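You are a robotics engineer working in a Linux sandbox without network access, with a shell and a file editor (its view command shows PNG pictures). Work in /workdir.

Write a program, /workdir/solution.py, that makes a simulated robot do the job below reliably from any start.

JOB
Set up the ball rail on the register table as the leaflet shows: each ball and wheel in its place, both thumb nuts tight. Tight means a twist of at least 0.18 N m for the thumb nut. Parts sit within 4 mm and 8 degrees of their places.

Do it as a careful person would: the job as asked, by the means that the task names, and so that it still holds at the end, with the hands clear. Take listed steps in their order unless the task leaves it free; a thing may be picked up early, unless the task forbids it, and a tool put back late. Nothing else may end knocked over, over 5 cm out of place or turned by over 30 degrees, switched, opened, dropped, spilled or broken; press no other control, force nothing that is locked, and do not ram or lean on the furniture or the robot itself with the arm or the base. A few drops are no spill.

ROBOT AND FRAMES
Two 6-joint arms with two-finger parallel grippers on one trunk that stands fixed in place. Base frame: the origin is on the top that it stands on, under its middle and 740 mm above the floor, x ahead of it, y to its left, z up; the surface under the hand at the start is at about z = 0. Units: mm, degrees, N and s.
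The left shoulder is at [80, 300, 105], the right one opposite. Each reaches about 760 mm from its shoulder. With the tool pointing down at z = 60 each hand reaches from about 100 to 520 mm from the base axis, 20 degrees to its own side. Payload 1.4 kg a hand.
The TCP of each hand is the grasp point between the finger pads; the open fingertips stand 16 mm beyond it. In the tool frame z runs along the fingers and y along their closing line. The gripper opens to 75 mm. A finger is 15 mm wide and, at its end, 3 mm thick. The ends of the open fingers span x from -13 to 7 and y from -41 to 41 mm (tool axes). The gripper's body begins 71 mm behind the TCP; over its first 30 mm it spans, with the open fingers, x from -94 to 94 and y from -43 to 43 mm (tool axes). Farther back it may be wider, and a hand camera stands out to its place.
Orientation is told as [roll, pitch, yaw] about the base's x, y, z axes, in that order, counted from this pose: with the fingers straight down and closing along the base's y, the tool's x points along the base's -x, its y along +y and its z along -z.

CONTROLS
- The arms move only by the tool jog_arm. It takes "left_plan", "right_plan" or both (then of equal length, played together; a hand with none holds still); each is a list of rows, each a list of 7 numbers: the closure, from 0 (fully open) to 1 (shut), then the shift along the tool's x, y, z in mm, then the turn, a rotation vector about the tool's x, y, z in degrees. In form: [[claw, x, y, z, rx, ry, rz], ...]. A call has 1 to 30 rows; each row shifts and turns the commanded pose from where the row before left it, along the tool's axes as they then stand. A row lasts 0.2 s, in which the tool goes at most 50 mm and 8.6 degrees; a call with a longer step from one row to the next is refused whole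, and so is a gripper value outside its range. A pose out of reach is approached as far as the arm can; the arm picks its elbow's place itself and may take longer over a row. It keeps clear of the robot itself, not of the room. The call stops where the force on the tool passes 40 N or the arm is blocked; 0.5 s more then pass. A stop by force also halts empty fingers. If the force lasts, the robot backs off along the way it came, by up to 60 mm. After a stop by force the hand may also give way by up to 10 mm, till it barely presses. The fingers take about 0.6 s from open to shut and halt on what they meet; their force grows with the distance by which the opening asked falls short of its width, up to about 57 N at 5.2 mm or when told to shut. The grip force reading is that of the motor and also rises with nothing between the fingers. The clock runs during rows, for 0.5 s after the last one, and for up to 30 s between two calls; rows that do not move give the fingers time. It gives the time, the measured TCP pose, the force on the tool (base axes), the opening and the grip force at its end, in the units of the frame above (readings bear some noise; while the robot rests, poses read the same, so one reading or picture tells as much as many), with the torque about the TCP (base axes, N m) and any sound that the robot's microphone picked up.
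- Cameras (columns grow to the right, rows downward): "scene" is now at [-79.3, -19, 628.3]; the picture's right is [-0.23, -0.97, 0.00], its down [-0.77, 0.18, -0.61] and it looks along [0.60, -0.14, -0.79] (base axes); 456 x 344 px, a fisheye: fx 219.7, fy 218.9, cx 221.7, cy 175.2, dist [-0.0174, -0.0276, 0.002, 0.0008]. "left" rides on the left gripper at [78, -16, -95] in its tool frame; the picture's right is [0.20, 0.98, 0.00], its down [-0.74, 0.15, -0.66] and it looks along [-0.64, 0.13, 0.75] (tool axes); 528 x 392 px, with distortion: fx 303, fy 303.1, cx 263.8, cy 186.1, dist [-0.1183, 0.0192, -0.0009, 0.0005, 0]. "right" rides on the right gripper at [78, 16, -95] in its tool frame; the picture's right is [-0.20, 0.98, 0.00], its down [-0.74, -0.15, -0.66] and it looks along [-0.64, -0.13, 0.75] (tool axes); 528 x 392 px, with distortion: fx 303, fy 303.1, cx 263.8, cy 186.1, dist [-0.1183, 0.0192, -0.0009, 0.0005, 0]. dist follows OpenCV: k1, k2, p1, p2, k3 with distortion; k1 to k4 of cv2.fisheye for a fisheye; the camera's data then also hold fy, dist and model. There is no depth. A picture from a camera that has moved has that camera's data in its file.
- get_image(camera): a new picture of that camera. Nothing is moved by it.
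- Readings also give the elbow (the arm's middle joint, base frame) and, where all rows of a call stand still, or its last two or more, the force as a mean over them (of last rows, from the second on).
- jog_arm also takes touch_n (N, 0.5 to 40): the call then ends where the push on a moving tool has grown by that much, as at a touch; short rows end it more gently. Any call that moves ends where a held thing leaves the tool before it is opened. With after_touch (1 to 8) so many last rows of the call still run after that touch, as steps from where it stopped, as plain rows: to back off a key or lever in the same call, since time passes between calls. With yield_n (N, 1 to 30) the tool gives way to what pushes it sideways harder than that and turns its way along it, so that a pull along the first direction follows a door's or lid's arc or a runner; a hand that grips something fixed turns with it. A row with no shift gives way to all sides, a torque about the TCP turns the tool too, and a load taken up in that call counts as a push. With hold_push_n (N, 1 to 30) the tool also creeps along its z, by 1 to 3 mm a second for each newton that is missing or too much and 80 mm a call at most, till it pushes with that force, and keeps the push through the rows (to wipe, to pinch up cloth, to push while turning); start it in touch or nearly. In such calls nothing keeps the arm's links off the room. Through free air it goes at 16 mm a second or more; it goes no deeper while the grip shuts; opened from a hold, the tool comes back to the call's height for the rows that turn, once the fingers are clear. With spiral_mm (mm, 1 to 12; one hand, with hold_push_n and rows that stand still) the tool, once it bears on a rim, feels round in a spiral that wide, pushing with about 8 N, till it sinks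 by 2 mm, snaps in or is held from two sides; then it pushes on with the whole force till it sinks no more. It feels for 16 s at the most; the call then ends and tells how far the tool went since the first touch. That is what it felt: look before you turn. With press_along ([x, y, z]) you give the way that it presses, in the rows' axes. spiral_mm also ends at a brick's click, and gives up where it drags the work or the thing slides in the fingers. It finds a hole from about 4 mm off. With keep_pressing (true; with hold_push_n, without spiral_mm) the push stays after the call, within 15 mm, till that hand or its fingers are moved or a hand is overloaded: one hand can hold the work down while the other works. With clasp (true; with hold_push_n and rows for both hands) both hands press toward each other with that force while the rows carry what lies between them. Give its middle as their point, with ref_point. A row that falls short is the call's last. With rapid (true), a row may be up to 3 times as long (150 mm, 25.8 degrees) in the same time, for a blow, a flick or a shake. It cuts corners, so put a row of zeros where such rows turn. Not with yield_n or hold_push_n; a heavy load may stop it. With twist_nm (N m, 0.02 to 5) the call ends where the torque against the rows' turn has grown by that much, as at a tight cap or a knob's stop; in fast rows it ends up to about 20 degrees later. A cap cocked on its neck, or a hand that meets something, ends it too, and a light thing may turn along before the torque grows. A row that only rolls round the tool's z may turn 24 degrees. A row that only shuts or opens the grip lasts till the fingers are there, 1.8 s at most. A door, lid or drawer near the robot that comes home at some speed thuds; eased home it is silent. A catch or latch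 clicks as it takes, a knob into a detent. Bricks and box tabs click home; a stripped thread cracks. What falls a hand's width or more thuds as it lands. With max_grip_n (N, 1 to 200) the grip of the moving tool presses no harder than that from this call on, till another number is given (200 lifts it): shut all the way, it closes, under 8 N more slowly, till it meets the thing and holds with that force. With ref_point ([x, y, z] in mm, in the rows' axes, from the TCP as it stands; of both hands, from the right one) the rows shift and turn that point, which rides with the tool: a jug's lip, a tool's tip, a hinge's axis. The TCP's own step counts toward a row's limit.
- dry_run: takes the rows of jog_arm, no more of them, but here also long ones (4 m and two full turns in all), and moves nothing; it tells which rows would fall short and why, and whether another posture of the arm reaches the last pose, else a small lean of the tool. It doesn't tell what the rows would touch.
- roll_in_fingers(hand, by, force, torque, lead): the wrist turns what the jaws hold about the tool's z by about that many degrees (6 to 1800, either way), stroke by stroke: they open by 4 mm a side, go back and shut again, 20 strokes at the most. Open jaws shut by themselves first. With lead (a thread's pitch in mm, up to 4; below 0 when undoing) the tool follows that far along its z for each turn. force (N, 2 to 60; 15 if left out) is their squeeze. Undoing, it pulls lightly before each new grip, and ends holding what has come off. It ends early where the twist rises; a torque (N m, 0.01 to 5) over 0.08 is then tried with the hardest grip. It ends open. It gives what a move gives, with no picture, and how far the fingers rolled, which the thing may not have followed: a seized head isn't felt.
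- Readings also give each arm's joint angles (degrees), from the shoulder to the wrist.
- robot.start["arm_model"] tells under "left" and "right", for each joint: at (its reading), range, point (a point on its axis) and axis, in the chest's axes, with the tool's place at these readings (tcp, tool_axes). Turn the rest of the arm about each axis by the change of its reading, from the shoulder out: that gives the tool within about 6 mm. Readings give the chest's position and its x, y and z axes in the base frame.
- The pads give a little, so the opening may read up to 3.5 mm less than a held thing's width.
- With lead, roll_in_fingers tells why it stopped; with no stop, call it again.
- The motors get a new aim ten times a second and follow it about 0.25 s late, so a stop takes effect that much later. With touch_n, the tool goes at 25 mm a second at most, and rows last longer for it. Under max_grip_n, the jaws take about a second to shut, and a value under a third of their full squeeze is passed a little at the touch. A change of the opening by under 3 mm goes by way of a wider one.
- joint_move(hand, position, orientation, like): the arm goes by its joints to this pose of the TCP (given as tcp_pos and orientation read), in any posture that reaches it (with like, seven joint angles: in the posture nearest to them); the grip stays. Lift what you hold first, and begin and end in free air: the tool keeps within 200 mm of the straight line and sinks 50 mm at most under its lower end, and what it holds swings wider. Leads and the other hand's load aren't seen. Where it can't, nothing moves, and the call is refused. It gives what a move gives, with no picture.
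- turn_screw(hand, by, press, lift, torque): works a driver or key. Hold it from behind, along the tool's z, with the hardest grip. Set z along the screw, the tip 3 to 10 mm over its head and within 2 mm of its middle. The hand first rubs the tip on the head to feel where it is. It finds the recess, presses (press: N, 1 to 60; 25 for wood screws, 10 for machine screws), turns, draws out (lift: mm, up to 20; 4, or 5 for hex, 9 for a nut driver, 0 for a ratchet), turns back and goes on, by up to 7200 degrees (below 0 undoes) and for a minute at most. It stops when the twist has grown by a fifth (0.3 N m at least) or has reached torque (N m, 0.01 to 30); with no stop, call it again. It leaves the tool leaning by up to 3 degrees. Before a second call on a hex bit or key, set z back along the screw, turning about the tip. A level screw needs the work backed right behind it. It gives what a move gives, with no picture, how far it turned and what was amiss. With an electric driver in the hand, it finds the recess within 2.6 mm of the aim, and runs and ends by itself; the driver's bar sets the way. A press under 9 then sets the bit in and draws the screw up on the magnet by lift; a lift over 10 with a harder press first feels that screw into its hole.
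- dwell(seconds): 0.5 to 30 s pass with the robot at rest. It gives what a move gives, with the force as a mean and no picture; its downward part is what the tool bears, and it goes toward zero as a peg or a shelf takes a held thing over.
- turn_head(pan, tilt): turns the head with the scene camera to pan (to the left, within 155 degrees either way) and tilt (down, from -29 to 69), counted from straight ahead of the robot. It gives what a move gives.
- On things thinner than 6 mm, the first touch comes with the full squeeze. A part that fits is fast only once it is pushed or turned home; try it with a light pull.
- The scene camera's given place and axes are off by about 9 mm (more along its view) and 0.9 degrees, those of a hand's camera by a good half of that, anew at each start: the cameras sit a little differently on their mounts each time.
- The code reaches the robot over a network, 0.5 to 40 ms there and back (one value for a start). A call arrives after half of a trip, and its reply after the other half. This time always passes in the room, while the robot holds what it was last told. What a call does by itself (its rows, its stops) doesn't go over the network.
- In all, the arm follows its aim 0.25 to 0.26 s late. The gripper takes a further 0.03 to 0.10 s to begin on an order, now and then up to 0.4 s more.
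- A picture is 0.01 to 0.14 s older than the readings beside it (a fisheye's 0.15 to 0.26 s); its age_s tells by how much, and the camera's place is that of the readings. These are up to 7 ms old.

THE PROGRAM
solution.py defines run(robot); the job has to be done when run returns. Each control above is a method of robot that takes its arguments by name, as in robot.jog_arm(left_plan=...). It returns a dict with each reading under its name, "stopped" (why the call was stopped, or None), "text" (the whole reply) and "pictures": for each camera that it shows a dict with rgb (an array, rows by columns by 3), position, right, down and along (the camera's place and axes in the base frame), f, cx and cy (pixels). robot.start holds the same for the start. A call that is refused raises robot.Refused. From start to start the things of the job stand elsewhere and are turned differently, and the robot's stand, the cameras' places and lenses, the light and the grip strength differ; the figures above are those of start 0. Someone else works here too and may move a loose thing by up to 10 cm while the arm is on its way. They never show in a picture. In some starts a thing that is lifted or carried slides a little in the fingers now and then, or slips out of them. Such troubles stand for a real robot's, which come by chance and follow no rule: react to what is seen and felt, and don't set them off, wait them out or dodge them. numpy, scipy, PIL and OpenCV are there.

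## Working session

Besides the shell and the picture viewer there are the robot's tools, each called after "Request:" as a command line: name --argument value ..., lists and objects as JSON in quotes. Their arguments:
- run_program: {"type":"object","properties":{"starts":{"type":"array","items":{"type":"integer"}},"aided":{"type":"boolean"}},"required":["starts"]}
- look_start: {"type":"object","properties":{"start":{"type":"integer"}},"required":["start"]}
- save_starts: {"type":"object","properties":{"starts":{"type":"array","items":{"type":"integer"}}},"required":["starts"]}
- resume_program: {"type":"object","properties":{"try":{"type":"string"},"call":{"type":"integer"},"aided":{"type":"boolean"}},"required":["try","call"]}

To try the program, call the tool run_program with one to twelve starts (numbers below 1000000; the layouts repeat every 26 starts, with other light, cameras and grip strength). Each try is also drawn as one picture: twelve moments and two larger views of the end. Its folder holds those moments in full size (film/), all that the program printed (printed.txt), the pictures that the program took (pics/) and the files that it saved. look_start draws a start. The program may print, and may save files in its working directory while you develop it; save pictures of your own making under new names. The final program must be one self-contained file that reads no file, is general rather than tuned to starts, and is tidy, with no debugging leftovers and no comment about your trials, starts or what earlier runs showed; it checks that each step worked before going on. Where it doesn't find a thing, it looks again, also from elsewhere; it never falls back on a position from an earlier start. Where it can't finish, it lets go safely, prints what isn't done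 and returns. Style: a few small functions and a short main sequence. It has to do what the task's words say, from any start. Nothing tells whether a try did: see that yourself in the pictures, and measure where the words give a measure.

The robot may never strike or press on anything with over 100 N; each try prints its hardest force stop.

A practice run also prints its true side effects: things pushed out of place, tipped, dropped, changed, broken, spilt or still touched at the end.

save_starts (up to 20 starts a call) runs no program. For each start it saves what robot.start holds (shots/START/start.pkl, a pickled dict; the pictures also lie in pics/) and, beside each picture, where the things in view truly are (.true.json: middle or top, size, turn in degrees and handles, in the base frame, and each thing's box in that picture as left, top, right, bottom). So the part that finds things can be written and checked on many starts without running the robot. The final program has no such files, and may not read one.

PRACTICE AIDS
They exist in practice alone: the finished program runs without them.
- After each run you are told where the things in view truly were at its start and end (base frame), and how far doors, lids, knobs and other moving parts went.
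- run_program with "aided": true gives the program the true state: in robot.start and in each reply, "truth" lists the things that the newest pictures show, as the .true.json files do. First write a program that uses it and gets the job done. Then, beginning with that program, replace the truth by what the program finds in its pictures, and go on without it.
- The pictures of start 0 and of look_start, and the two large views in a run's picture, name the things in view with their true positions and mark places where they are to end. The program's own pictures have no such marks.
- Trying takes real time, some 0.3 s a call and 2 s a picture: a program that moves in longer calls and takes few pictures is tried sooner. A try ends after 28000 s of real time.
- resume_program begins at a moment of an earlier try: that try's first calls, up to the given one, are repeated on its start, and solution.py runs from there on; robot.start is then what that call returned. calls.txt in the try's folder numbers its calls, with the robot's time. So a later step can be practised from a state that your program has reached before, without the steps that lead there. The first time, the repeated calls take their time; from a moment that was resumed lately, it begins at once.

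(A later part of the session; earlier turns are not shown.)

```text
   [296] fit in_place_black n=154 share 0.76 step [-0.53  0.16 -0.1   0.28 -0.32 -0.  ]
   [296] in_place ('thumb nut', True)
#### checkpoint 8 call 296 t=375.3 real=639
   [298] fit sight n=2160 share 0.37 step [ 0.62 -0.29 -0.33 -0.05  0.07  0.15]
   [298] fit examine_black n=74 share 0.92 step [ 1.07 -0.16  0.21  0.68 -0.    0.21]
   [299] choose_grip ('right', 'rubber wheel', array([ 362.16, -222.93,   22.21]), 'lean 1 roll 76')
   [302] fit sight n=2160 share 0.47 step [-0.44  0.66  0.33 -0.01 -0.11  0.18]
   [302] fit pick_black n=74 share 0.82 step [-0.64 -0.34  0.24  1.13 -0.    1.41]
   [310] fit held_black n=74 share 0.94 step [-1.45  0.03  0.6   0.05  0.   -0.04]
   [310] fit sight n=2160 share 0.51 step [-0.15  0.42  1.16  0.05  0.13  0.09]
   [316] fit sight n=2160 share 0.58 step [-0.36  0.2   0.08 -0.01  0.07 -0.03]
   [318] lower [-0.14  0.29  2.9  -0.25 -0.37 -0.03]
   [323] fit sight n=2160 share 0.64 step [ 0.26 -0.18 -0.29 -0.01 -0.07 -0.22]
   [323] fit in_place_black n=74 share 0.70 step [ 0.22 -1.18 -0.14  0.27 -0.    1.09]
   [323] in_place ('rubber wheel', True)
#### checkpoint 9 call 323 t=406.6 real=696
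   [325] fit sight n=2160 share 0.66 step [-0.82  0.65  0.43 -0.02 -0.11  0.09]
   [325] fit examine_orange n=74 share 0.85 step [ 0.15  1.61  0.23 -0.24 -0.    0.32]
   [326] choose_grip ('right', 'brush wheel', array([ 362.39, -143.85,   22.23]), 'lean 0 roll 63')
   [329] fit sight n=2160 share 0.51 step [-0.62  0.82 -0.68  0.02 -0.17  0.04]
   [329] fit pick_orange n=74 share 0.78 step [-0.29 -0.77  0.13  1.36 -0.    1.04]
   [335] fit held_orange n=74 share 0.72 step [-0.12  0.06 -0.15  0.02  0.   -0.02]
   [335] fit sight n=2160 share 0.59 step [-0.42  0.27 -0.12 -0.01 -0.03  0.17]
   [339] fit sight n=2160 share 0.55 step [-0.08  0.07 -0.18  0.01 -0.03 -0.12]
   [343] lower [ 0.76 -0.41 -0.2  -0.3  -0.25  0.15]
   [347] fit sight n=2160 share 0.57 step [ 0.46 -0.75  0.45 -0.05 -0.06 -0.23]
   [347] fit in_place_orange n=74 share 0.79 step [-0.45  0.3   0.53  0.02 -0.    0.04]
   [347] in_place ('brush wheel', True)
#### checkpoint 10 call 347 t=434.2 real=742
#### checkpoint 11 call 353 t=441.9 real=750
The ball rail is set up.

start 6: the program ran to its end; ended at 432 s after 328 calls; force stops 0; side effects: none; picture: runs/027_start6/film.png
truly, at the start (base frame, mm): ball rail middle [306.0, -357.0, 13.0], turned -12.0 degrees; keeper bar middle [268.0, 237.0, 15.0], turned 2.0 degrees; steel ball middle [147.0, 125.0, 16.0], turned -90.0 degrees; glass ball middle [147.0, 167.0, 16.0], turned -90.0 degrees; plastic ball middle [147.0, 83.0, 16.0], turned -90.0 degrees; rubber wheel middle [353.0, -241.0, 22.0], turned -90.0 degrees; brush wheel middle [353.0, -161.0, 22.0], turned -90.0 degrees; thumb nut middle [357.0, 186.0, 13.0], turned 173.0 degrees; thumb nut middle [343.0, 58.0, 13.0], turned 160.0 degrees; orange ink can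 middle [595.0, 285.0, 46.0], turned -80.0 degrees; colour strip middle [220.0, 375.0, 14.0], turned 0.0 degrees; post nut middle [345.0, 485.0, 12.0], turned -180.0 degrees; green ink can middle [585.0, 420.0, 46.0], turned -87.0 degrees; leaflet middle [548.0, -67.0, 133.0], turned -86.0 degrees; colour strip middle [220.0, 525.0, 14.0], turned 0.0 degrees; front cover middle [220.0, 600.0, 14.0], turned 0.0 degrees
truly, at the end (base frame, mm): ball rail middle [255.0, -40.0, 28.0], turned 90.0 degrees; keeper bar middle [255.0, -39.0, 35.0], turned -90.0 degrees; steel ball middle [254.0, 16.0, 23.0], turned -32.0 degrees; steel ball middle [255.0, 44.0, 23.0], turned -118.0 degrees; rubber wheel middle [255.0, 126.0, 34.0], turned -90.0 degrees; brush wheel middle [255.0, -206.0, 34.0], turned -90.0 degrees; thumb nut middle [255.0, 75.0, 57.0], turned 146.0 degrees; thumb nut middle [255.0, -155.0, 57.0], turned -156.0 degrees; colour strip middle [220.0, 375.0, 14.0], turned 0.0 degrees; colour strip middle [220.0, 450.0, 14.0], turned 0.0 degrees; colour strip middle [220.0, 525.0, 14.0], turned 0.0 degrees; green ink can middle [585.0, 420.0, 46.0], turned -87.0 degrees; orange ink can middle [595.0, 285.0, 46.0], turned -80.0 degrees; leaflet middle [548.0, -67.0, 133.0], turned -86.0 degrees
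   [258] fit pick_black n=154 share 0.68 step [-0.52 -0.12  0.04 -0.1   0.19  0.  ]
   [265] fit held_black n=154 share 0.53 step [ 0.57  0.22  0.13 -0.04  0.19 -0.  ]
   [265] fit sight n=2160 share 0.60 step [ 0.66  0.43  0.15 -0.07  0.04  0.2 ]
   [269] lower [-0.21  0.14  0.28 -0.1  -0.28  0.07]
   [274] fit sight n=2160 share 0.53 step [ 0.61  0.49  0.22  0.12  0.   -0.16]
   [274] fit in_place_black n=154 share 0.71 step [-0.38  0.15 -0.46  0.21 -0.04  0.  ]
   [274] in_place ('thumb nut', True)
#### checkpoint 8 call 274 t=367.7 real=623
   [276] fit examine_black n=74 share 0.91 step [-0.38  0.36 -0.02  0.6   0.   -0.4 ]
   [277] choose_grip ('right', 'rubber wheel', array([ 361.64, -250.38,   21.98]), 'lean 1 roll 80')
   [280] fit sight n=2160 share 0.41 step [ 0.7  -0.18  0.57  0.14  0.3  -0.01]
   [280] fit pick_black n=74 share 0.82 step [ 1.51  1.28  0.35  0.96 -0.    2.  ]
   [289] fit held_black n=74 share 0.98 step [-1.22 -0.28  0.67  0.05  0.    0.11]
   [289] fit sight n=2160 share 0.64 step [-1.29  0.82 -0.95  0.01 -0.18  0.08]
   [294] fit sight n=2160 share 0.60 step [ 1.43 -0.35  0.35  0.06 -0.13 -0.13]
   [297] lower [-1.5  -0.11  2.73 -0.34 -0.22 -0.04]
   [302] fit sight n=2160 share 0.60 step [ 0.23  0.52  0.14  0.01 -0.17  0.07]
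   [302] fit in_place_black n=74 share 0.57 step [ 0.05 -0.67  0.08  0.45 -0.    1.15]
   [302] in_place ('rubber wheel', True)
#### checkpoint 9 call 302 t=400.9 real=677
   [304] fit sight n=2160 share 0.63 step [ 0.71 -0.27 -0.13 -0.   -0.05 -0.18]
   [304] fit examine_orange n=74 share 0.85 step [ 0.02  1.64  0.3  -0.   -0.   -0.17]
   [305] choose_grip ('right', 'brush wheel', array([ 360.36, -169.98,   22.3 ]), 'lean 0 roll 66')
   [308] fit sight n=2160 share 0.51 step [ 0.43  0.8  -0.1  -0.03  0.01  0.24]
   [308] fit pick_orange n=74 share 0.79 step [-0.27  0.    0.01  1.24  0.    0.67]
   [314] fit held_orange n=74 share 0.82 step [-0.39 -0.16  0.3   0.02 -0.    0.07]
   [314] fit sight n=2160 share 0.61 step [-0.42  0.39  0.41  0.03  0.14  0.13]
   [317] fit sight n=2160 share 0.50 step [-0.05  0.67  0.11  0.04  0.01  0.03]
   [321] lower [ 0.94  0.05  0.66 -0.15  0.25 -0.25]
   [325] fit sight n=2160 share 0.53 step [ 0.25 -0.38 -0.16 -0.1  -0.03 -0.2 ]
   [325] fit in_place_orange n=74 share 0.78 step [-0.65  0.8   0.76 -0.04  0.   -0.03]
   [325] in_place ('brush wheel', True)
#### checkpoint 10 call 325 t=428.3 real=721
#### checkpoint 11 call 328 t=432.2 real=724
The ball rail is set up.

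start 8: the program ran to its end; ended at 581 s after 470 calls; force stops 0; side effects: none; picture: runs/027_start8/film.png
truly, at the start (base frame, mm): ball rail middle [280.0, -374.0, 13.0], turned 4.0 degrees; keeper bar middle [285.0, 240.0, 15.0], turned 0.0 degrees; steel ball middle [147.0, 125.0, 16.0], turned -90.0 degrees; glass ball middle [147.0, 167.0, 16.0], turned -90.0 degrees; plastic ball middle [147.0, 83.0, 16.0], turned -90.0 degrees; rubber wheel middle [353.0, -241.0, 22.0], turned -90.0 degrees; brush wheel middle [353.0, -161.0, 22.0], turned -90.0 degrees; thumb nut middle [355.0, 155.0, 13.0], turned 176.0 degrees; thumb nut middle [364.0, 84.0, 13.0], turned -166.0 degrees; orange ink can middle [595.0, 285.0, 46.0], turned -80.0 degrees; colour strip middle [220.0, 375.0, 14.0], turned 0.0 degrees; post nut middle [345.0, 485.0, 12.0], turned -180.0 degrees; green ink can middle [585.0, 420.0, 46.0], turned -87.0 degrees; colour strip middle [220.0, 450.0, 14.0], turned 0.0 degrees; leaflet middle [505.0, -56.0, 133.0], turned -88.0 degrees; post nut middle [345.0, 550.0, 12.0], turned -180.0 degrees
truly, at the end (base frame, mm): ball rail middle [255.0, -40.0, 28.0], turned 90.0 degrees; keeper bar middle [255.0, -39.0, 35.0], turned -90.0 degrees; steel ball middle [256.0, 17.0, 23.0], turned -21.0 degrees; steel ball middle [255.0, 45.0, 23.0], turned -114.0 degrees; glass ball middle [256.0, -12.0, 23.0], turned -135.0 degrees; glass ball middle [256.0, -39.0, 23.0], turned 2.0 degrees; plastic ball middle [255.0, -96.0, 23.0], turned -69.0 degrees; plastic ball middle [256.0, -68.0, 23.0], turned -108.0 degrees; rubber wheel middle [256.0, 126.0, 34.0], turned -90.0 degrees; brush wheel middle [257.0, -206.0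, 34.0], turned -90.0 degrees; thumb nut middle [255.0, 75.0, 57.0], turned -148.0 degrees; thumb nut middle [255.0, -155.0, 57.0], turned 86.0 degrees; colour strip middle [220.0, 375.0, 14.0], turned 0.0 degrees; colour strip middle [220.0, 450.0, 14.0], turned 0.0 degrees; post nut middle [345.0, 485.0, 12.0], turned -180.0 degrees; post nut middle [345.0, 550.0, 12.0], turned -180.0 degrees
   [404] fit sight n=2160 share 0.61 step [ 0.09 -0.2  -0.14  0.02 -0.01 -0.25]
   [404] fit pick_black n=154 share 0.56 step [ 0.09 -0.38  0.1   0.09  0.03  0.  ]
   [412] fit held_black n=154 share 0.55 step [-0.75  0.13  0.67  0.08  0.4   0.  ]
   [412] fit sight n=2160 share 0.59 step [-0.2   0.42  0.15 -0.03  0.03  0.07]
   [415] lower [-0.1  -0.48 -0.14  0.06 -0.34 -0.16]
   [420] fit sight n=2160 share 0.51 step [ 0.3  -0.22  0.25 -0.02 -0.04 -0.02]
   [420] fit in_place_black n=154 share 0.70 step [-0.7   0.13 -0.25  0.19 -0.12 -0.  ]
   [420] in_place ('thumb nut', True)
#### checkpoint 8 call 420 t=521.0 real=862
   [422] fit examine_black n=74 share 0.87 step [ 0.25 -0.67  0.37  0.75 -0.   -0.21]
   [423] choose_grip ('right', 'rubber wheel', array([ 336.67, -229.75,   22.37]), 'lean 1 roll 76')
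   [426] fit sight n=2160 share 0.43 step [-0.19  0.26 -0.22  0.01 -0.11  0.09]
   [426] fit pick_black n=74 share 0.79 step [ 0.56  0.23  0.11  1.01 -0.    1.87]
   [432] fit held_black n=74 share 0.89 step [-0.91 -0.05  1.38 -0.02 -0.    0.02]
   [432] fit sight n=2160 share 0.70 step [-0.38  0.61  0.52  0.05  0.12  0.1 ]
   [436] fit sight n=2160 share 0.57 step [ 0.96 -0.06  0.12 -0.05 -0.   -0.05]
   [439] lower [-0.67  0.57  3.64 -0.11 -0.17  0.2 ]
   [444] fit sight n=2160 share 0.59 step [ 0.24  0.5  -0.15 -0.01 -0.16 -0.24]
   [444] fit in_place_black n=74 share 0.78 step [ 0.01 -0.92  0.45  0.61 -0.    0.61]
   [444] in_place ('rubber wheel', True)
#### checkpoint 9 call 444 t=550.2 real=929
   [446] fit examine_orange n=74 share 0.82 step [ 0.43  1.6   0.58 -0.22 -0.    0.24]
   [447] choose_grip ('right', 'brush wheel', array([ 336.4 , -149.57,   22.58]), 'lean 0 roll 62')
   [450] fit sight n=2160 share 0.51 step [-0.65  1.1  -0.22  0.04 -0.11  0.13]
   [450] fit pick_orange n=74 share 0.71 step [-0.38 -0.12  0.38  1.26 -0.    0.89]
   [456] fit held_orange n=74 share 0.66 step [-0.68  0.02 -0.04  0.01  0.    0.01]
   [456] fit sight n=2160 share 0.57 step [ 0.07  0.31 -0.    0.01  0.03  0.14]
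   [460] fit sight n=2160 share 0.47 step [-0.24 -0.34 -0.19 -0.06 -0.09 -0.05]
   [462] lower [-0.13 -1.14  0.7  -0.34 -0.01 -0.12]
   [467] fit sight n=2160 share 0.51 step [-0.37 -0.36  0.3  -0.03  0.04 -0.14]
   [467] fit in_place_orange n=74 share 0.70 step [-0.89 -1.    0.45  0.34  0.    0.27]
   [467] in_place ('brush wheel', True)
#### checkpoint 10 call 467 t=576.8 real=972
#### checkpoint 11 call 470 t=581.0 real=976
The ball rail is set up.

start 9: the program ran to its end; ended at 501 s after 386 calls; force stops 0; side effects: none; picture: runs/027_start9/film.png
truly, at the start (base frame, mm): ball rail middle [354.0, -374.0, 13.0], turned -10.0 degrees; keeper bar middle [285.0, 240.0, 15.0], turned 0.0 degrees; steel ball middle [147.0, -186.0, 16.0], turned -90.0 degrees; steel ball middle [147.0, 125.0, 16.0], turned -90.0 degrees; glass ball middle [147.0, 167.0, 16.0], turned -90.0 degrees; glass ball middle [147.0, -270.0, 16.0], turned -90.0 degrees; plastic ball middle [147.0, -144.0, 16.0], turned -90.0 degrees; plastic ball middle [147.0, 83.0, 16.0], turned -90.0 degrees; plastic ball middle [147.0, -228.0, 16.0], turned -90.0 degrees; rubber wheel middle [353.0, -241.0, 22.0], turned -90.0 degrees; brush wheel middle [353.0, -161.0, 22.0], turned -90.0 degrees; thumb nut middle [384.0, 180.0, 13.0], turned -144.0 degrees; thumb nut middle [352.0, 98.0, 13.0], turned -160.0 degrees; orange ink can middle [595.0, 285.0, 46.0], turned -80.0 degrees; colour strip middle [220.0, 375.0, 14.0], turned 0.0 degrees; post nut middle [345.0, 485.0, 12.0], turned -180.0 degrees
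truly, at the end (base frame, mm): ball rail middle [255.0, -40.0, 28.0], turned 90.0 degrees; keeper bar middle [255.0, -40.0, 35.0], turned -90.0 degrees; rubber wheel middle [255.0, 125.0, 34.0], turned -90.0 degrees; brush wheel middle [256.0, -205.0, 34.0], turned -90.0 degrees; thumb nut middle [255.0, 75.0, 57.0], turned 140.0 degrees; thumb nut middle [255.0, -155.0, 57.0], turned 143.0 degrees; colour strip middle [220.0, 375.0, 14.0], turned 0.0 degrees; colour strip middle [220.0, 450.0, 14.0], turned 0.0 degrees; post nut middle [345.0, 485.0, 12.0], turned -180.0 degrees; colour strip middle [220.0, 525.0, 14.0], turned 0.0 degrees; post nut middle [345.0, 550.0, 12.0], turned -180.0 degrees; front cover middle [220.0, 600.0, 14.0], turned 0.0 degrees; green ink can middle [585.0, 420.0, 46.0], turned -87.0 degrees; orange ink can middle [595.0, 285.0, 46.0], turned -80.0 degrees; leaflet middle [515.0, -75.0, 133.0], turned -91.0 degrees
0.07  0.24 -0.   -0.04  0.12 -0.01]
   [321] lower [-0.76 -0.02  0.43  0.04  0.2  -0.14]
   [325] fit sight n=2160 share 0.47 step [ 0.23 -0.14  0.27  0.02  0.04 -0.21]
   [325] fit in_place_black n=154 share 0.69 step [-0.5   0.24 -0.83  0.06 -0.   -0.  ]
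   [325] in_place ('thumb nut', True)
#### checkpoint 8 call 325 t=429.2 real=726
   [327] fit sight n=2160 share 0.45 step [ 0.45 -0.43 -0.44 -0.06  0.07 -0.16]
   [327] fit examine_black n=74 share 0.91 step [ 1.13 -0.55  0.57  0.56 -0.   -0.02]
   [328] choose_grip ('right', 'rubber wheel', array([ 338.55, -234.87,   22.57]), 'lean 1 roll 77')
   [331] fit sight n=2160 share 0.47 step [0.22 0.14 0.14 0.11 0.21 0.03]
   [331] fit pick_black n=74 share 0.76 step [ 0.19  0.19  0.21  0.81 -0.    1.88]
   [337] fit held_black n=74 share 0.90 step [-0.74 -0.02  1.09  0.05  0.   -0.02]
   [337] fit sight n=2160 share 0.66 step [-0.02  2.28 -0.79  0.11 -0.08  0.17]
   [342] fit sight n=2160 share 0.52 step [ 1.49 -0.69  1.53  0.03  0.01  0.09]
   [347] lower [-0.56  0.35  2.32 -0.17 -0.45 -0.05]
   [352] fit sight n=2160 share 0.59 step [ 1.08 -0.12  0.39  0.04 -0.11 -0.22]
   [352] fit in_place_black n=74 share 0.68 step [-0.64  0.08  0.01  0.19 -0.    1.51]
   [352] in_place ('rubber wheel', True)
#### checkpoint 9 call 352 t=460.5 real=782
   [355] fit examine_orange n=74 share 0.00 step [0. 0. 0. 0. 0. 0.]
   [359] fit examine_orange n=74 share 0.00 step [0. 0. 0. 0. 0. 0.]
   [362] fit sight n=2160 share 0.60 step [-0.19  0.57 -0.55 -0.01  0.23 -0.01]
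   [362] fit examine_orange n=74 share 0.76 step [ 0.43  3.22  0.55 -0.46 -0.   -0.19]
   [363] choose_grip ('right', 'brush wheel', array([ 338.78, -155.57,   22.55]), 'lean 0 roll 62')
   [366] fit sight n=2160 share 0.54 step [ 0.45  0.25 -0.27  0.01  0.12  0.22]
   [366] fit pick_orange n=74 share 0.75 step [-0.27  0.62  0.42  1.26 -0.    1.29]
   [372] fit held_orange n=74 share 0.67 step [-0.66  0.09  0.25  0.03  0.   -0.04]
   [372] fit sight n=2160 share 0.73 step [ 0.02  0.49 -0.07  0.01  0.01  0.05]
   [376] fit sight n=2160 share 0.57 step [ 0.15  0.11  0.09  0.05 -0.   -0.13]
   [378] lower [ 0.59 -0.9   0.75 -0.14  0.26  0.09]
   [383] fit sight n=2160 share 0.56 step [ 0.41  0.21  0.41  0.03  0.1  -0.08]
   [383] fit in_place_orange n=74 share 0.77 step [-0.48  0.07  0.76 -0.44  0.    0.52]
   [383] in_place ('brush wheel', True)
#### checkpoint 10 call 383 t=496.8 real=844
#### checkpoint 11 call 386 t=501.0 real=850
The ball rail is set up.

start 10: the program ran to its end; ended at 442 s after 342 calls; force stops 0; side effects: none; picture: runs/027_start10/film.png
truly, at the start (base frame, mm): ball rail middle [387.0, -353.0, 13.0], turned 6.0 degrees; keeper bar middle [285.0, 240.0, 15.0], turned 0.0 degrees; rubber wheel middle [353.0, -241.0, 22.0], turned -90.0 degrees; brush wheel middle [353.0, -161.0, 22.0], turned -90.0 degrees; thumb nut middle [373.0, 173.0, 13.0], turned -144.0 degrees; thumb nut middle [353.0, 60.0, 13.0], turned -176.0 degrees; orange ink can middle [595.0, 285.0, 46.0], turned -80.0 degrees; colour strip middle [220.0, 375.0, 14.0], turned 0.0 degrees; post nut middle [345.0, 485.0, 12.0], turned -180.0 degrees; green ink can middle [585.0, 420.0, 46.0], turned -87.0 degrees; leaflet middle [514.0, -87.0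, 133.0], turned -88.0 degrees; colour strip middle [220.0, 450.0, 14.0], turned 0.0 degrees; post nut middle [345.0, 550.0, 12.0], turned -180.0 degrees; colour strip middle [220.0, 525.0, 14.0], turned 0.0 degrees; front cover middle [220.0, 600.0, 14.0], turned 0.0 degrees
truly, at the end (base frame, mm): ball rail middle [255.0, -41.0, 28.0], turned 90.0 degrees; keeper bar middle [255.0, -39.0, 35.0], turned -90.0 degrees; steel ball middle [254.0, 15.0, 23.0], turned -34.0 degrees; steel ball middle [255.0, 44.0, 23.0], turned -110.0 degrees; glass ball middle [255.0, -12.0, 23.0], turned -136.0 degrees; rubber wheel middle [254.0, 124.0, 34.0], turned -90.0 degrees; brush wheel middle [256.0, -206.0, 34.0], turned -90.0 degrees; thumb nut middle [255.0, 75.0, 57.0], turned 143.0 degrees; thumb nut middle [255.0, -155.0, 57.0], turned 167.0 degrees; colour strip middle [220.0, 375.0, 14.0], turned 0.0 degrees; post nut middle [345.0, 485.0, 12.0], turned -180.0 degrees; colour strip middle [220.0, 450.0, 14.0], turned 0.0 degrees; post nut middle [345.0, 550.0, 12.0], turned -180.0 degrees; front cover middle [220.0, 600.0, 14.0], turned 0.0 degrees; green ink can middle [585.0, 420.0, 46.0], turned -87.0 degrees; orange ink can middle [595.0, 285.0, 46.0], turned -80.0 degrees
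   [270] fit pick_black n=154 share 0.81 step [ 1.07  1.58 -0.08  0.09  0.03 -0.  ]
   [281] fit held_black n=154 share 0.56 step [-0.34  0.17  0.13  0.04  0.04 -0.  ]
   [281] fit sight n=2160 share 0.61 step [ 0.08  0.62 -0.22 -0.02  0.03 -0.05]
   [284] lower [-0.68  0.    1.21 -0.02  0.22 -0.1 ]
   [288] fit sight n=2160 share 0.54 step [-0.45  0.61 -0.05  0.06  0.1   0.04]
   [288] fit in_place_black n=154 share 0.79 step [-0.13  0.2   0.76  0.32  0.12 -0.  ]
   [288] in_place ('thumb nut', True)
#### checkpoint 8 call 288 t=378.5 real=616
   [290] fit examine_black n=74 share 0.93 step [ 0.38 -0.07  0.46  0.8  -0.    0.1 ]
   [291] choose_grip ('right', 'rubber wheel', array([ 356.06, -241.61,   22.46]), 'lean 1 roll 81')
   [294] fit sight n=2160 share 0.47 step [-0.22 -0.33  0.13  0.04  0.02  0.  ]
   [294] fit pick_black n=74 share 0.69 step [ 0.21  0.1   0.14  1.26 -0.    1.6 ]
   [300] fit held_black n=74 share 0.91 step [-0.51 -0.28  0.8   0.09  0.    0.09]
   [300] fit sight n=2160 share 0.73 step [-0.24  1.11 -0.26  0.11  0.03 -0.01]
   [306] fit sight n=2160 share 0.58 step [-0.28  1.31  0.08  0.03  0.01 -0.1 ]
   [309] lower [-0.71  0.52  2.5  -0.22 -0.18  0.01]
   [314] fit sight n=2160 share 0.64 step [ 0.42  1.32 -0.18  0.07 -0.11 -0.31]
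   [314] fit in_place_black n=74 share 0.67 step [-2.54  0.88  0.33  0.52  0.    1.63]
   [314] in_place ('rubber wheel', True)
#### checkpoint 9 call 314 t=409.3 real=668
   [316] fit sight n=2160 share 0.83 step [-0.02 -0.07  0.7   0.06 -0.17  0.11]
   [316] fit examine_orange n=74 share 0.84 step [-0.97  1.43  0.43  0.05 -0.   -0.27]
   [317] choose_grip ('right', 'brush wheel', array([ 352.6 , -161.02,   22.43]), 'lean 0 roll 66')
   [320] fit sight n=2160 share 0.56 step [-0.69  1.4  -0.08  0.02 -0.06 -0.04]
   [320] fit pick_orange n=74 share 0.71 step [-1.29 -1.05 -0.1   1.57 -0.    1.72]
   [327] fit held_orange n=74 share 0.67 step [-0.47 -0.13  0.64  0.04  0.    0.07]
   [327] fit sight n=2160 share 0.59 step [-0.15  0.39  0.12  0.04 -0.18  0.03]
   [331] fit sight n=2160 share 0.56 step [ 0.25 -0.01 -0.09 -0.05 -0.08 -0.07]
   [334] lower [-0.33 -0.25  1.33  0.17  0.2  -0.12]
   [339] fit sight n=2160 share 0.62 step [-0.23 -0.23  0.24 -0.04  0.1  -0.08]
   [339] fit in_place_orange n=74 share 0.81 step [-1.48  0.17  0.83 -0.02  0.   -0.06]
   [339] in_place ('brush wheel', True)
#### checkpoint 10 call 339 t=437.9 real=715
#### checkpoint 11 call 342 t=441.8 real=719
The ball rail is set up.

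start 12: the program ran to its end; ended at 448 s after 344 calls; force stops 0; side effects: none; picture: runs/027_start12/film.png
truly, at the start (base frame, mm): ball rail middle [387.0, -348.0, 13.0], turned 5.0 degrees; keeper bar middle [285.0, 240.0, 15.0], turned 0.0 degrees; rubber wheel middle [353.0, -241.0, 22.0], turned -90.0 degrees; brush wheel middle [353.0, -161.0, 22.0], turned -90.0 degrees; thumb nut middle [364.0, 143.0, 13.0], turned -172.0 degrees; thumb nut middle [375.0, 12.0, 13.0], turned 173.0 degrees; orange ink can middle [595.0, 285.0, 46.0], turned -80.0 degrees; colour strip middle [220.0, 375.0, 14.0], turned 0.0 degrees; post nut middle [345.0, 485.0, 12.0], turned -180.0 degrees; green ink can middle [585.0, 420.0, 46.0], turned -87.0 degrees; leaflet middle [515.0, -56.0, 133.0], turned -87.0 degrees; colour strip middle [220.0, 525.0, 14.0], turned 0.0 degrees; front cover middle [220.0, 600.0, 14.0], turned 0.0 degrees
truly, at the end (base frame, mm): ball rail middle [255.0, -39.0, 28.0], turned 90.0 degrees; keeper bar middle [255.0, -39.0, 35.0], turned -90.0 degrees; steel ball middle [255.0, 18.0, 23.0], turned -60.0 degrees; steel ball middle [255.0, 45.0, 23.0], turned -120.0 degrees; rubber wheel middle [255.0, 125.0, 34.0], turned -90.0 degrees; brush wheel middle [255.0, -205.0, 34.0], turned -90.0 degrees; thumb nut middle [255.0, 75.0, 57.0], turned -132.0 degrees; thumb nut middle [255.0, -155.0, 57.0], turned 180.0 degrees; colour strip middle [220.0, 375.0, 14.0], turned 0.0 degrees; colour strip middle [220.0, 450.0, 14.0], turned 0.0 degrees; colour strip middle [220.0, 525.0, 14.0], turned 0.0 degrees; green ink can middle [585.0, 420.0, 46.0], turned -87.0 degrees; orange ink can middle [595.0, 285.0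, 46.0], turned -80.0 degrees; leaflet middle [515.0, -56.0, 133.0], turned -87.0 degrees
  0.03 -0.    0.14  0.  ]
   [280] wiggle (2.5, array([ 275.81, -153.1 ,   50.6 ]))
   [283] fit held_black n=154 share 0.66 step [ 0.09  0.05 -0.   -0.03 -0.2   0.  ]
   [283] fit sight n=2160 share 0.59 step [-0.69  0.45 -0.2  -0.12  0.11 -0.01]
   [286] lower [-3.05  0.05  0.94 -0.01 -0.15 -0.06]
   [290] fit sight n=2160 share 0.59 step [ 0.33  0.28  0.02 -0.13  0.1  -0.24]
   [290] fit in_place_black n=154 share 0.74 step [-0.59 -0.01 -0.96  0.34 -0.5  -0.  ]
   [290] in_place ('thumb nut', True)
#### checkpoint 8 call 290 t=384.5 real=649
   [292] fit examine_black n=74 share 0.91 step [ 0.67 -1.08  0.06  0.55 -0.   -0.19]
   [293] choose_grip ('right', 'rubber wheel', array([ 369.08, -243.33,   22.06]), 'lean 1 roll 79')
   [296] fit sight n=2160 share 0.48 step [ 0.48  0.31  0.15  0.08  0.27 -0.01]
   [296] fit pick_black n=74 share 0.75 step [ 0.25  0.62  0.35  1.07 -0.    2.09]
   [302] fit held_black n=74 share 0.95 step [-0.01 -0.32  0.99  0.02 -0.    0.14]
   [302] fit sight n=2160 share 0.63 step [-2.41 -0.19  0.67  0.05  0.18  0.02]
   [307] fit sight n=2160 share 0.62 step [-0.24  0.39  0.09 -0.07  0.06  0.07]
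   [310] lower [ 0.26  0.24  2.3  -0.11 -0.08 -0.01]
   [314] fit sight n=2160 share 0.63 step [-0.4   0.29 -0.41 -0.1  -0.07  0.08]
   [314] fit in_place_black n=74 share 0.62 step [ 1.73 -0.04  0.04  0.13 -0.    1.05]
   [314] in_place ('rubber wheel', True)
#### checkpoint 9 call 314 t=412.9 real=696
   [316] fit sight n=2160 share 0.65 step [-0.04  0.6   0.64  0.09  0.03  0.15]
   [316] fit examine_orange n=74 share 0.82 step [ 0.62  1.66  0.55 -0.1  -0.   -0.2 ]
   [317] choose_grip ('right', 'brush wheel', array([ 368.34, -163.38,   22.55]), 'lean 0 roll 66')
   [320] fit sight n=2160 share 0.55 step [ 0.12  1.   -0.26  0.02  0.06  0.2 ]
   [320] fit pick_orange n=74 share 0.78 step [-0.74 -0.42 -0.11  1.19 -0.    1.35]
   [330] fit held_orange n=74 share 0.76 step [-0.67 -0.21  0.39  0.06  0.    0.07]
   [330] fit sight n=2160 share 0.66 step [-0.09  0.01  0.27  0.   -0.05  0.01]
   [334] fit sight n=2160 share 0.58 step [ 0.03 -0.1  -0.01  0.01 -0.04  0.07]
   [337] lower [ 1.16  0.36  0.21 -0.17 -0.27 -0.  ]
   [341] fit sight n=2160 share 0.61 step [ 0.22 -0.35  0.01 -0.03 -0.01 -0.17]
   [341] fit in_place_orange n=74 share 0.81 step [-0.07  0.92  0.77 -0.42 -0.    0.11]
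   [341] in_place ('brush wheel', True)
#### checkpoint 10 call 341 t=443.8 real=745
#### checkpoint 11 call 344 t=448.0 real=749
The ball rail is set up.

start 13: the program ran to its end; ended at 771 s after 765 calls; force stops 0; side effects: none; picture: runs/027_start13/film.png
truly, at the start (base frame, mm): ball rail middle [291.0, -372.0, 13.0], turned 2.0 degrees; keeper bar middle [248.0, 288.0, 3.0], turned 1.0 degrees; steel ball middle [147.0, 125.0, 16.0], turned -90.0 degrees; glass ball middle [147.0, 167.0, 16.0], turned -90.0 degrees; plastic ball middle [147.0, 83.0, 16.0], turned -90.0 degrees; rubber wheel middle [353.0, -241.0, 22.0], turned -90.0 degrees; brush wheel middle [353.0, -161.0, 22.0], turned -90.0 degrees; thumb nut middle [371.0, 151.0, 13.0], turned 173.0 degrees; thumb nut middle [356.0, 86.0, 13.0], turned 172.0 degrees; orange ink can middle [595.0, 285.0, 46.0], turned -80.0 degrees; colour strip middle [220.0, 375.0, 14.0], turned 0.0 degrees; post nut middle [345.0, 485.0, 12.0], turned -180.0 degrees; green ink can middle [585.0, 420.0, 46.0], turned -87.0 degrees; colour strip middle [220.0, 450.0, 14.0], turned 0.0 degrees; leaflet middle [525.0, -77.0, 133.0], turned -93.0 degrees; colour strip middle [220.0, 525.0, 14.0], turned 0.0 degrees
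truly, at the end (base frame, mm): ball rail middle [255.0, -39.0, 28.0], turned 90.0 degrees; keeper bar middle [255.0, -39.0, 35.0], turned -90.0 degrees; rubber wheel middle [254.0, 127.0, 34.0], turned -90.0 degrees; brush wheel middle [255.0, -205.0, 34.0], turned -90.0 degrees; thumb nut middle [255.0, 75.0, 57.0], turned -167.0 degrees; thumb nut middle [255.0, -155.0, 57.0], turned 105.0 degrees; colour strip middle [220.0, 375.0, 14.0], turned 0.0 degrees; colour strip middle [220.0, 450.0, 14.0], turned 0.0 degrees; post nut middle [345.0, 485.0, 12.0], turned -180.0 degrees; colour strip middle [220.0, 525.0, 14.0], turned 0.0 degrees; post nut middle [345.0, 550.0, 12.0], turned -180.0 degrees; front cover middle [220.0, 600.0, 14.0], turned 0.0 degrees; green ink can middle [585.0, 420.0, 46.0], turned -87.0 degrees; orange ink can middle [595.0, 285.0, 46.0], turned -80.0 degrees; leaflet middle [525.0, -77.0, 133.0], turned -93.0 degrees
8 -0.07  0.    0.03 -0.05]
   [691] fit in_place_black n=154 share 0.63 step [ 0.03  0.06  0.32  0.24 -0.06 -0.  ]
   [691] in_place ('thumb nut', True)
#### checkpoint 8 call 691 t=676.1 real=1180
   [693] fit sight n=2160 share 0.54 step [-0.03 -0.18 -0.54  0.01  0.13 -0.04]
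   [693] fit examine_black n=74 share 0.93 step [-3.08  4.61 -0.18  0.77  0.   -0.54]
   [694] choose_grip ('right', 'rubber wheel', array([ 355.5 , -227.24,   21.82]), 'lean 1 roll 78')
   [697] fit sight n=2160 share 0.44 step [ 0.26 -0.43  0.25  0.04  0.11 -0.02]
   [697] fit pick_black n=74 share 0.67 step [ 0.67 -0.06 -0.02  1.6  -0.    1.74]
   [703] fit held_black n=74 share 0.92 step [-1.16 -0.41  1.16  0.03 -0.    0.17]
   [703] fit sight n=2160 share 0.57 step [-1.22  2.07 -0.15  0.25  0.02 -0.16]
   [707] fit sight n=2160 share 0.53 step [ 0.3   0.62  1.09  0.04 -0.02  0.15]
   [710] wiggle (2.5, array([244.93, 133.56,  40.49]))
   [714] fit sight n=2160 share 0.50 step [ 0.88  0.08  0.89 -0.   -0.03  0.  ]
   [718] wiggle (3.5, array([245.84, 134.27,  40.57]))
   [721] fit sight n=2160 share 0.55 step [-0.68  0.17  0.43 -0.03  0.09  0.04]
   [724] lower [-1.04  0.67  6.32 -0.47 -1.16 -0.06]
   [729] fit sight n=2160 share 0.57 step [ 1.08  0.64  0.35  0.1  -0.21 -0.28]
   [729] fit in_place_black n=74 share 0.69 step [-0.28  1.55  0.21  0.48 -0.    0.09]
   [729] in_place ('rubber wheel', True)
#### checkpoint 9 call 729 t=727.6 real=1249
   [739] fit sight n=2160 share 0.52 step [-0.6   0.83 -0.07  0.07  0.22  0.07]
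   [739] fit examine_orange n=74 share 0.79 step [ 0.85  1.54  0.07 -0.13 -0.   -0.26]
   [740] choose_grip ('right', 'brush wheel', array([ 352.43, -147.2 ,   22.07]), 'lean 0 roll 64')
   [743] fit sight n=2160 share 0.47 step [ 0.59  1.17 -0.27  0.04  0.09 -0.1 ]
   [743] fit pick_orange n=74 share 0.75 step [-0.95 -0.    0.29  1.6   0.    1.45]
   [750] fit held_orange n=74 share 0.57 step [ 0.14 -0.08  0.5  -0.03 -0.    0.05]
   [750] fit sight n=2160 share 0.62 step [ 0.48  0.19  0.47  0.02 -0.05  0.02]
   [753] fit sight n=2160 share 0.51 step [-0.65 -0.95 -0.17 -0.07  0.08 -0.19]
   [757] lower [ 0.2  -0.53  1.77 -0.27 -0.34 -0.04]
   [762] fit sight n=2160 share 0.51 step [ 0.84 -0.42  0.42 -0.07 -0.01 -0.29]
   [762] fit in_place_orange n=74 share 0.67 step [-0.05  1.37  0.57  0.12  0.   -0.47]
   [762] in_place ('brush wheel', True)
#### checkpoint 10 call 762 t=766.4 real=1302
#### checkpoint 11 call 765 t=770.6 real=1306
The ball rail is set up.

start 16: the program ran to its end; ended at 426 s after 330 calls; force stops 0; side effects: none; picture: runs/027_start16/film.png
truly, at the start (base frame, mm): ball rail middle [356.0, -357.0, 13.0], turned 9.0 degrees; keeper bar middle [285.0, 240.0, 15.0], turned 0.0 degrees; steel ball middle [147.0, -186.0, 16.0], turned -90.0 degrees; steel ball middle [147.0, 125.0, 16.0], turned -90.0 degrees; glass ball middle [147.0, 167.0, 16.0], turned -90.0 degrees; glass ball middle [147.0, -270.0, 16.0], turned -90.0 degrees; plastic ball middle [147.0, -144.0, 16.0], turned -90.0 degrees; plastic ball middle [147.0, 83.0, 16.0], turned -90.0 degrees; plastic ball middle [147.0, -228.0, 16.0], turned -90.0 degrees; rubber wheel middle [353.0, -241.0, 22.0], turned -90.0 degrees; brush wheel middle [353.0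, -161.0, 22.0], turned -90.0 degrees; thumb nut middle [384.0, 151.0, 13.0], turned 158.0 degrees; thumb nut middle [341.0, 60.0, 13.0], turned 177.0 degrees; orange ink can middle [595.0, 285.0, 46.0], turned -80.0 degrees; colour strip middle [220.0, 375.0, 14.0], turned 0.0 degrees; post nut middle [345.0, 485.0, 12.0], turned -180.0 degrees
truly, at the end (base frame, mm): ball rail middle [255.0, -40.0, 28.0], turned 90.0 degrees; keeper bar middle [255.0, -39.0, 35.0], turned -90.0 degrees; steel ball middle [255.0, 16.0, 23.0], turned -44.0 degrees; steel ball middle [254.0, 44.0, 23.0], turned -111.0 degrees; rubber wheel middle [255.0, 126.0, 34.0], turned -90.0 degrees; brush wheel middle [254.0, -206.0, 34.0], turned -90.0 degrees; thumb nut middle [255.0, 75.0, 57.0], turned 179.0 degrees; thumb nut middle [255.0, -155.0, 57.0], turned -152.0 degrees; colour strip middle [220.0, 375.0, 14.0], turned 0.0 degrees; colour strip middle [220.0, 450.0, 14.0], turned 0.0 degrees; post nut middle [345.0, 485.0, 12.0], turned -180.0 degrees; post nut middle [345.0, 550.0, 12.0], turned -180.0 degrees; front cover middle [220.0, 600.0, 14.0], turned 0.0 degrees; green ink can middle [585.0, 420.0, 46.0], turned -87.0 degrees; orange ink can middle [595.0, 285.0, 46.0], turned -80.0 degrees; leaflet middle [543.0, -44.0, 133.0], turned -90.0 degrees
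 roll -45')
   [262] fit pick_black n=154 share 0.63 step [ 0.9   1.15  0.09  0.01  0.2  -0.  ]
   [270] fit held_black n=154 share 0.50 step [0.91 0.05 0.76 0.03 0.35 0.  ]
   [270] fit sight n=2160 share 0.51 step [ 0.92  0.17  0.02 -0.03 -0.02 -0.03]
   [273] lower [ 0.45 -0.24 -0.16  0.09 -0.11 -0.17]
   [277] fit sight n=2160 share 0.49 step [ 0.12  0.39  0.05  0.07 -0.    0.04]
   [277] fit in_place_black n=154 share 0.74 step [-0.24 -0.1   0.04  0.37  0.17 -0.  ]
   [277] in_place ('thumb nut', True)
#### checkpoint 8 call 277 t=363.2 real=600
   [279] fit examine_black n=74 share 0.90 step [-0.06 -1.2   0.06  0.5  -0.    0.06]
   [280] choose_grip ('right', 'rubber wheel', array([ 339.2 , -236.06,   22.06]), 'lean 1 roll 77')
   [283] fit sight n=2160 share 0.45 step [ 0.01 -0.45  0.42  0.02  0.16  0.07]
   [283] fit pick_black n=74 share 0.79 step [ 1.01  0.37  0.3   1.44 -0.    1.47]
   [289] fit held_black n=74 share 0.87 step [-0.4  -0.12  1.06  0.08  0.   -0.  ]
   [289] fit sight n=2160 share 0.72 step [-0.7   1.4   0.13  0.17  0.03 -0.06]
   [294] fit sight n=2160 share 0.59 step [ 1.1   0.55  0.51  0.06 -0.18 -0.15]
   [297] lower [-1.69  0.58  1.73 -0.16 -0.07  0.13]
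   [302] fit sight n=2160 share 0.57 step [-0.6   0.91 -0.47  0.03 -0.04 -0.18]
   [302] fit in_place_black n=74 share 0.76 step [-0.56 -0.16  0.3  -0.57  0.    1.46]
   [302] in_place ('rubber wheel', True)
#### checkpoint 9 call 302 t=393.5 real=651
   [304] fit sight n=2160 share 0.63 step [ 0.13 -0.57  0.71 -0.01 -0.26  0.02]
   [304] fit examine_orange n=74 share 0.88 step [0.22 1.75 0.29 0.15 0.   0.13]
   [305] choose_grip ('right', 'brush wheel', array([ 338.25, -155.78,   22.29]), 'lean 0 roll 63')
   [308] fit sight n=2160 share 0.49 step [-0.15  0.83 -0.01 -0.04  0.03  0.09]
   [308] fit pick_orange n=74 share 0.63 step [-0.09 -0.97 -0.18  0.94 -0.    1.29]
   [315] fit held_orange n=74 share 0.61 step [-0.2   0.01 -0.31  0.04  0.   -0.  ]
   [315] fit sight n=2160 share 0.62 step [ 0.08  0.25  0.05  0.02 -0.08  0.19]
   [319] fit sight n=2160 share 0.52 step [ 0.35  0.04 -0.07 -0.06 -0.05  0.02]
   [322] lower [ 0.04  0.33  0.5   0.18  0.1  -0.22]
   [327] fit sight n=2160 share 0.54 step [-0.46 -0.01  0.07  0.07 -0.01 -0.13]
   [327] fit in_place_orange n=74 share 0.74 step [-1.02  1.24  0.79  0.67  0.   -0.33]
   [327] in_place ('brush wheel', True)
#### checkpoint 10 call 327 t=421.8 real=699
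#### checkpoint 11 call 330 t=426.0 real=703
The ball rail is set up.

start 17: the program ran to its end; ended at 485 s after 381 calls; force stops 0; side effects: none; picture: runs/027_start17/film.png
truly, at the start (base frame, mm): ball rail middle [399.0, -392.0, 13.0], turned 6.0 degrees; keeper bar middle [353.0, 234.0, 3.0], turned -3.0 degrees; rubber wheel middle [403.0, -291.0, 22.0], turned -90.0 degrees; brush wheel middle [403.0, -211.0, 22.0], turned -90.0 degrees; thumb nut middle [399.0, 105.0, 13.0], turned -172.0 degrees; thumb nut middle [409.0, -3.0, 13.0], turned 163.0 degrees; colour strip middle [270.0, 325.0, 14.0], turned 0.0 degrees; post nut middle [395.0, 435.0, 12.0], turned -180.0 degrees; colour strip middle [270.0, 400.0, 14.0], turned 0.0 degrees; post nut middle [395.0, 500.0, 12.0], turned -180.0 degrees; colour strip middle [270.0, 475.0, 14.0], turned 0.0 degrees; green ink can middle [635.0, 370.0, 46.0], turned -87.0 degrees; orange ink can middle [645.0, 235.0, 46.0], turned -80.0 degrees; leaflet middle [552.0, -70.0, 133.0], turned -94.0 degrees; front cover middle [270.0, 550.0, 14.0], turned 0.0 degrees; back cover middle [380.0, 700.0, 31.0], turned -90.0 degrees
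truly, at the end (base frame, mm): ball rail middle [305.0, -90.0, 28.0], turned 90.0 degrees; keeper bar middle [305.0, -89.0, 35.0], turned -90.0 degrees; steel ball middle [306.0, -33.0, 23.0], turned -2.0 degrees; steel ball middle [306.0, -5.0, 23.0], turned -117.0 degrees; glass ball middle [305.0, -61.0, 23.0], turned -123.0 degrees; rubber wheel middle [305.0, 76.0, 34.0], turned -90.0 degrees; brush wheel middle [307.0, -255.0, 34.0], turned -90.0 degrees; thumb nut middle [305.0, 25.0, 57.0], turned -147.0 degrees; thumb nut middle [305.0, -205.0, 57.0], turned 115.0 degrees; colour strip middle [270.0, 325.0, 14.0], turned 0.0 degrees; colour strip middle [270.0, 400.0, 14.0], turned 0.0 degrees; post nut middle [395.0, 435.0, 12.0], turned -180.0 degrees; colour strip middle [270.0, 475.0, 14.0], turned 0.0 degrees; green ink can middle [635.0, 370.0, 46.0], turned -87.0 degrees; orange ink can middle [645.0, 235.0, 46.0], turned -80.0 degrees; leaflet middle [552.0, -70.0, 133.0], turned -94.0 degrees
0.64 step [ 1.12  1.17 -0.09 -0.17 -0.12  0.01]
   [318] wiggle (2.5, array([ 285.49, -194.53,   50.08]))
   [321] fit held_black n=154 share 0.58 step [-0.22  0.05  0.26 -0.04 -0.14 -0.  ]
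   [321] fit sight n=2160 share 0.65 step [-0.84  0.17 -0.08 -0.03  0.11 -0.01]
   [324] wiggle (3.5, array([ 282.01, -196.56,   44.75]))
   [325] lower [-1.46 -0.58  0.63 -0.04  0.05  0.18]
   [330] fit sight n=2160 share 0.63 step [-0.09  0.25 -0.27 -0.08  0.06  0.15]
   [330] fit in_place_black n=154 share 0.65 step [-0.31  0.26 -0.71 -0.09 -0.25  0.  ]
   [330] in_place ('thumb nut', True)
#### checkpoint 8 call 330 t=423.8 real=701
   [332] fit examine_black n=74 share 0.89 step [ 1.   -0.92  0.46  0.56  0.   -0.15]
   [333] choose_grip ('right', 'rubber wheel', array([ 380.92, -281.  ,   22.46]), 'lean 1 roll 86')
   [336] fit sight n=2160 share 0.46 step [ 0.2   0.19 -0.48 -0.04  0.09 -0.05]
   [336] fit pick_black n=74 share 0.75 step [ 0.04  0.62  0.29  0.78 -0.    1.82]
   [342] fit held_black n=74 share 0.91 step [-0.56  0.18  1.73 -0.01 -0.   -0.07]
   [342] fit sight n=2160 share 0.66 step [-0.56 -0.81  0.26 -0.1   0.07  0.05]
   [346] fit sight n=2160 share 0.54 step [-0.25 -0.12 -0.09 -0.11 -0.07 -0.09]
   [349] lower [-0.74 -0.01  3.03  0.1   0.25 -0.17]
   [354] fit sight n=2160 share 0.63 step [ 0.43  0.01 -0.34 -0.03 -0.16 -0.31]
   [354] fit in_place_black n=74 share 0.68 step [ 0.51 -0.36  0.1  -0.92  0.    1.14]
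   [354] in_place ('rubber wheel', True)
#### checkpoint 9 call 354 t=452.8 real=755
   [356] fit examine_orange n=74 share 0.85 step [ 0.3   0.2   0.73 -0.18 -0.   -0.48]
   [357] choose_grip ('right', 'brush wheel', array([ 381.8 , -201.7 ,   22.73]), 'lean 0 roll 73')
   [360] fit sight n=2160 share 0.56 step [-0.02  1.2  -0.62 -0.08  0.02  0.24]
   [360] fit pick_orange n=74 share 0.70 step [-0.39  1.39  0.54  0.53  0.    1.45]
   [367] fit held_orange n=74 share 0.77 step [ 0.43  0.1   0.14  0.01  0.   -0.  ]
   [367] fit sight n=2160 share 0.77 step [-0.03 -0.37 -0.21 -0.08 -0.02 -0.06]
   [371] fit sight n=2160 share 0.59 step [ 0.28 -0.26 -0.11  0.   -0.04 -0.14]
   [373] lower [ 0.12 -0.82  0.26 -0.04  0.02  0.31]
   [378] fit sight n=2160 share 0.60 step [-0.09 -0.29  0.14 -0.    0.02 -0.13]
   [378] fit in_place_orange n=74 share 0.78 step [-0.3  -0.43  0.64 -0.03  0.    0.37]
   [378] in_place ('brush wheel', True)
#### checkpoint 10 call 378 t=481.0 real=802
#### checkpoint 11 call 381 t=485.0 real=806
The ball rail is set up.

start 18: the program ran to its end; ended at 431 s after 343 calls; force stops 0; side effects: none; picture: runs/027_start18/film.png
truly, at the start (base frame, mm): ball rail middle [356.0, -324.0, 13.0], turned 1.0 degrees; keeper bar middle [285.0, 240.0, 15.0], turned 0.0 degrees; steel ball middle [147.0, 125.0, 16.0], turned -90.0 degrees; glass ball middle [147.0, 167.0, 16.0], turned -90.0 degrees; rubber wheel middle [353.0, -241.0, 22.0], turned -90.0 degrees; brush wheel middle [353.0, -161.0, 22.0], turned -90.0 degrees; thumb nut middle [374.0, 158.0, 13.0], turned -158.0 degrees; thumb nut middle [368.0, 95.0, 13.0], turned 143.0 degrees; orange ink can middle [595.0, 285.0, 46.0], turned -80.0 degrees; post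 nut middle [345.0, 485.0, 12.0], turned -180.0 degrees; colour strip middle [220.0, 375.0, 14.0], turned 0.0 degrees; green ink can middle [585.0, 420.0, 46.0], turned -87.0 degrees; colour strip middle [220.0, 450.0, 14.0], turned 0.0 degrees; leaflet middle [552.0, -68.0, 133.0], turned -89.0 degrees; post nut middle [345.0, 550.0, 12.0], turned -180.0 degrees; colour strip middle [220.0, 525.0, 14.0], turned 0.0 degrees
truly, at the end (base frame, mm): ball rail middle [255.0, -40.0, 28.0], turned 90.0 degrees; keeper bar middle [255.0, -41.0, 35.0], turned -90.0 degrees; rubber wheel middle [253.0, 125.0, 34.0], turned -90.0 degrees; brush wheel middle [255.0, -206.0, 34.0], turned -90.0 degrees; thumb nut middle [255.0, 75.0, 57.0], turned -153.0 degrees; thumb nut middle [255.0, -155.0, 57.0], turned 73.0 degrees; colour strip middle [220.0, 375.0, 14.0], turned 0.0 degrees; colour strip middle [220.0, 450.0, 14.0], turned 0.0 degrees; post nut middle [345.0, 485.0, 12.0], turned -180.0 degrees; colour strip middle [220.0, 525.0, 14.0], turned 0.0 degrees; post nut middle [345.0, 550.0, 12.0], turned -180.0 degrees; front cover middle [220.0, 600.0, 14.0], turned 0.0 degrees; green ink can middle [585.0, 420.0, 46.0], turned -87.0 degrees; orange ink can middle [595.0, 285.0, 46.0], turned -80.0 degrees; back cover middle [330.0, 750.0, 31.0], turned -90.0 degrees; leaflet middle [552.0, -68.0, 133.0], turned -89.0 degrees
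9] fit sight n=2160 share 0.62 step [ 0.21  0.61 -0.49 -0.05  0.13  0.04]
   [282] lower [-0.86  0.    0.88  0.03  0.01 -0.17]
   [286] fit sight n=2160 share 0.57 step [ 0.56  0.16 -0.24 -0.02  0.08 -0.09]
   [286] fit in_place_black n=154 share 0.74 step [ 0.    0.56  0.27 -0.15  0.44  0.  ]
   [286] in_place ('thumb nut', True)
#### checkpoint 8 call 286 t=362.9 real=619
   [288] fit examine_black n=74 share 0.93 step [ 0.27 -0.75  0.47  0.74 -0.   -0.2 ]
   [289] choose_grip ('right', 'rubber wheel', array([ 358.75, -257.73,   22.47]), 'lean 1 roll 82')
   [292] fit sight n=2160 share 0.54 step [ 0.3   0.05 -0.56  0.06  0.29 -0.07]
   [292] fit pick_black n=74 share 0.76 step [ 1.42  0.21  0.28  0.84 -0.    2.02]
   [298] fit held_black n=74 share 0.92 step [-0.84 -0.29  1.22  0.07 -0.    0.09]
   [298] fit sight n=2160 share 0.58 step [-1.55  2.75 -1.09  0.25 -0.06 -0.19]
   [302] fit sight n=2160 share 0.55 step [ 1.41 -0.07  1.4  -0.05  0.13  0.12]
   [305] lower [-1.5   0.37  3.54 -0.26 -0.59 -0.31]
   [310] fit sight n=2160 share 0.64 step [ 0.6  -0.58  0.16  0.02  0.02 -0.06]
   [310] fit in_place_black n=74 share 0.64 step [ 0.09  1.36 -0.02  1.18 -0.    0.85]
   [310] in_place ('rubber wheel', True)
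#### checkpoint 9 call 310 t=392.0 real=670
   [313] fit examine_orange n=74 share 0.24 step [ 4.96 12.35 -0.44 -0.1   0.   -0.05]
   [317] fit examine_orange n=74 share 0.17 step [ 6.42 11.02 -0.4  -0.08  0.   -0.05]
   [320] fit sight n=2160 share 0.60 step [ 0.19  0.46 -0.29 -0.01  0.16  0.11]
   [320] fit examine_orange n=74 share 0.83 step [-0.91  3.6   0.78  0.49  0.    0.7 ]
   [321] choose_grip ('right', 'brush wheel', array([ 358.4 , -176.91,   22.78]), 'lean 0 roll 68')
   [324] fit sight n=2160 share 0.61 step [ 0.79  0.43 -0.58  0.1  -0.02  0.22]
   [324] fit pick_orange n=74 share 0.83 step [-0.31  0.27  0.47  0.83 -0.    0.52]
   [330] fit held_orange n=74 share 0.75 step [-0.41 -0.19  0.96  0.03  0.    0.09]
   [330] fit sight n=2160 share 0.60 step [ 0.06  0.75 -0.13  0.03  0.02 -0.02]
   [333] fit sight n=2160 share 0.55 step [ 0.11 -0.01 -0.09  0.02 -0.02 -0.27]
   [335] lower [-0.68  0.27  1.58 -0.12  0.21  0.08]
   [340] fit sight n=2160 share 0.57 step [ 1.01 -0.6   0.07 -0.16 -0.04 -0.23]
   [340] fit in_place_orange n=74 share 0.78 step [-1.11  0.74  0.86  0.32 -0.    0.04]
   [340] in_place ('brush wheel', True)
#### checkpoint 10 call 340 t=426.7 real=730
#### checkpoint 11 call 343 t=430.7 real=735
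The ball rail is set up.
```

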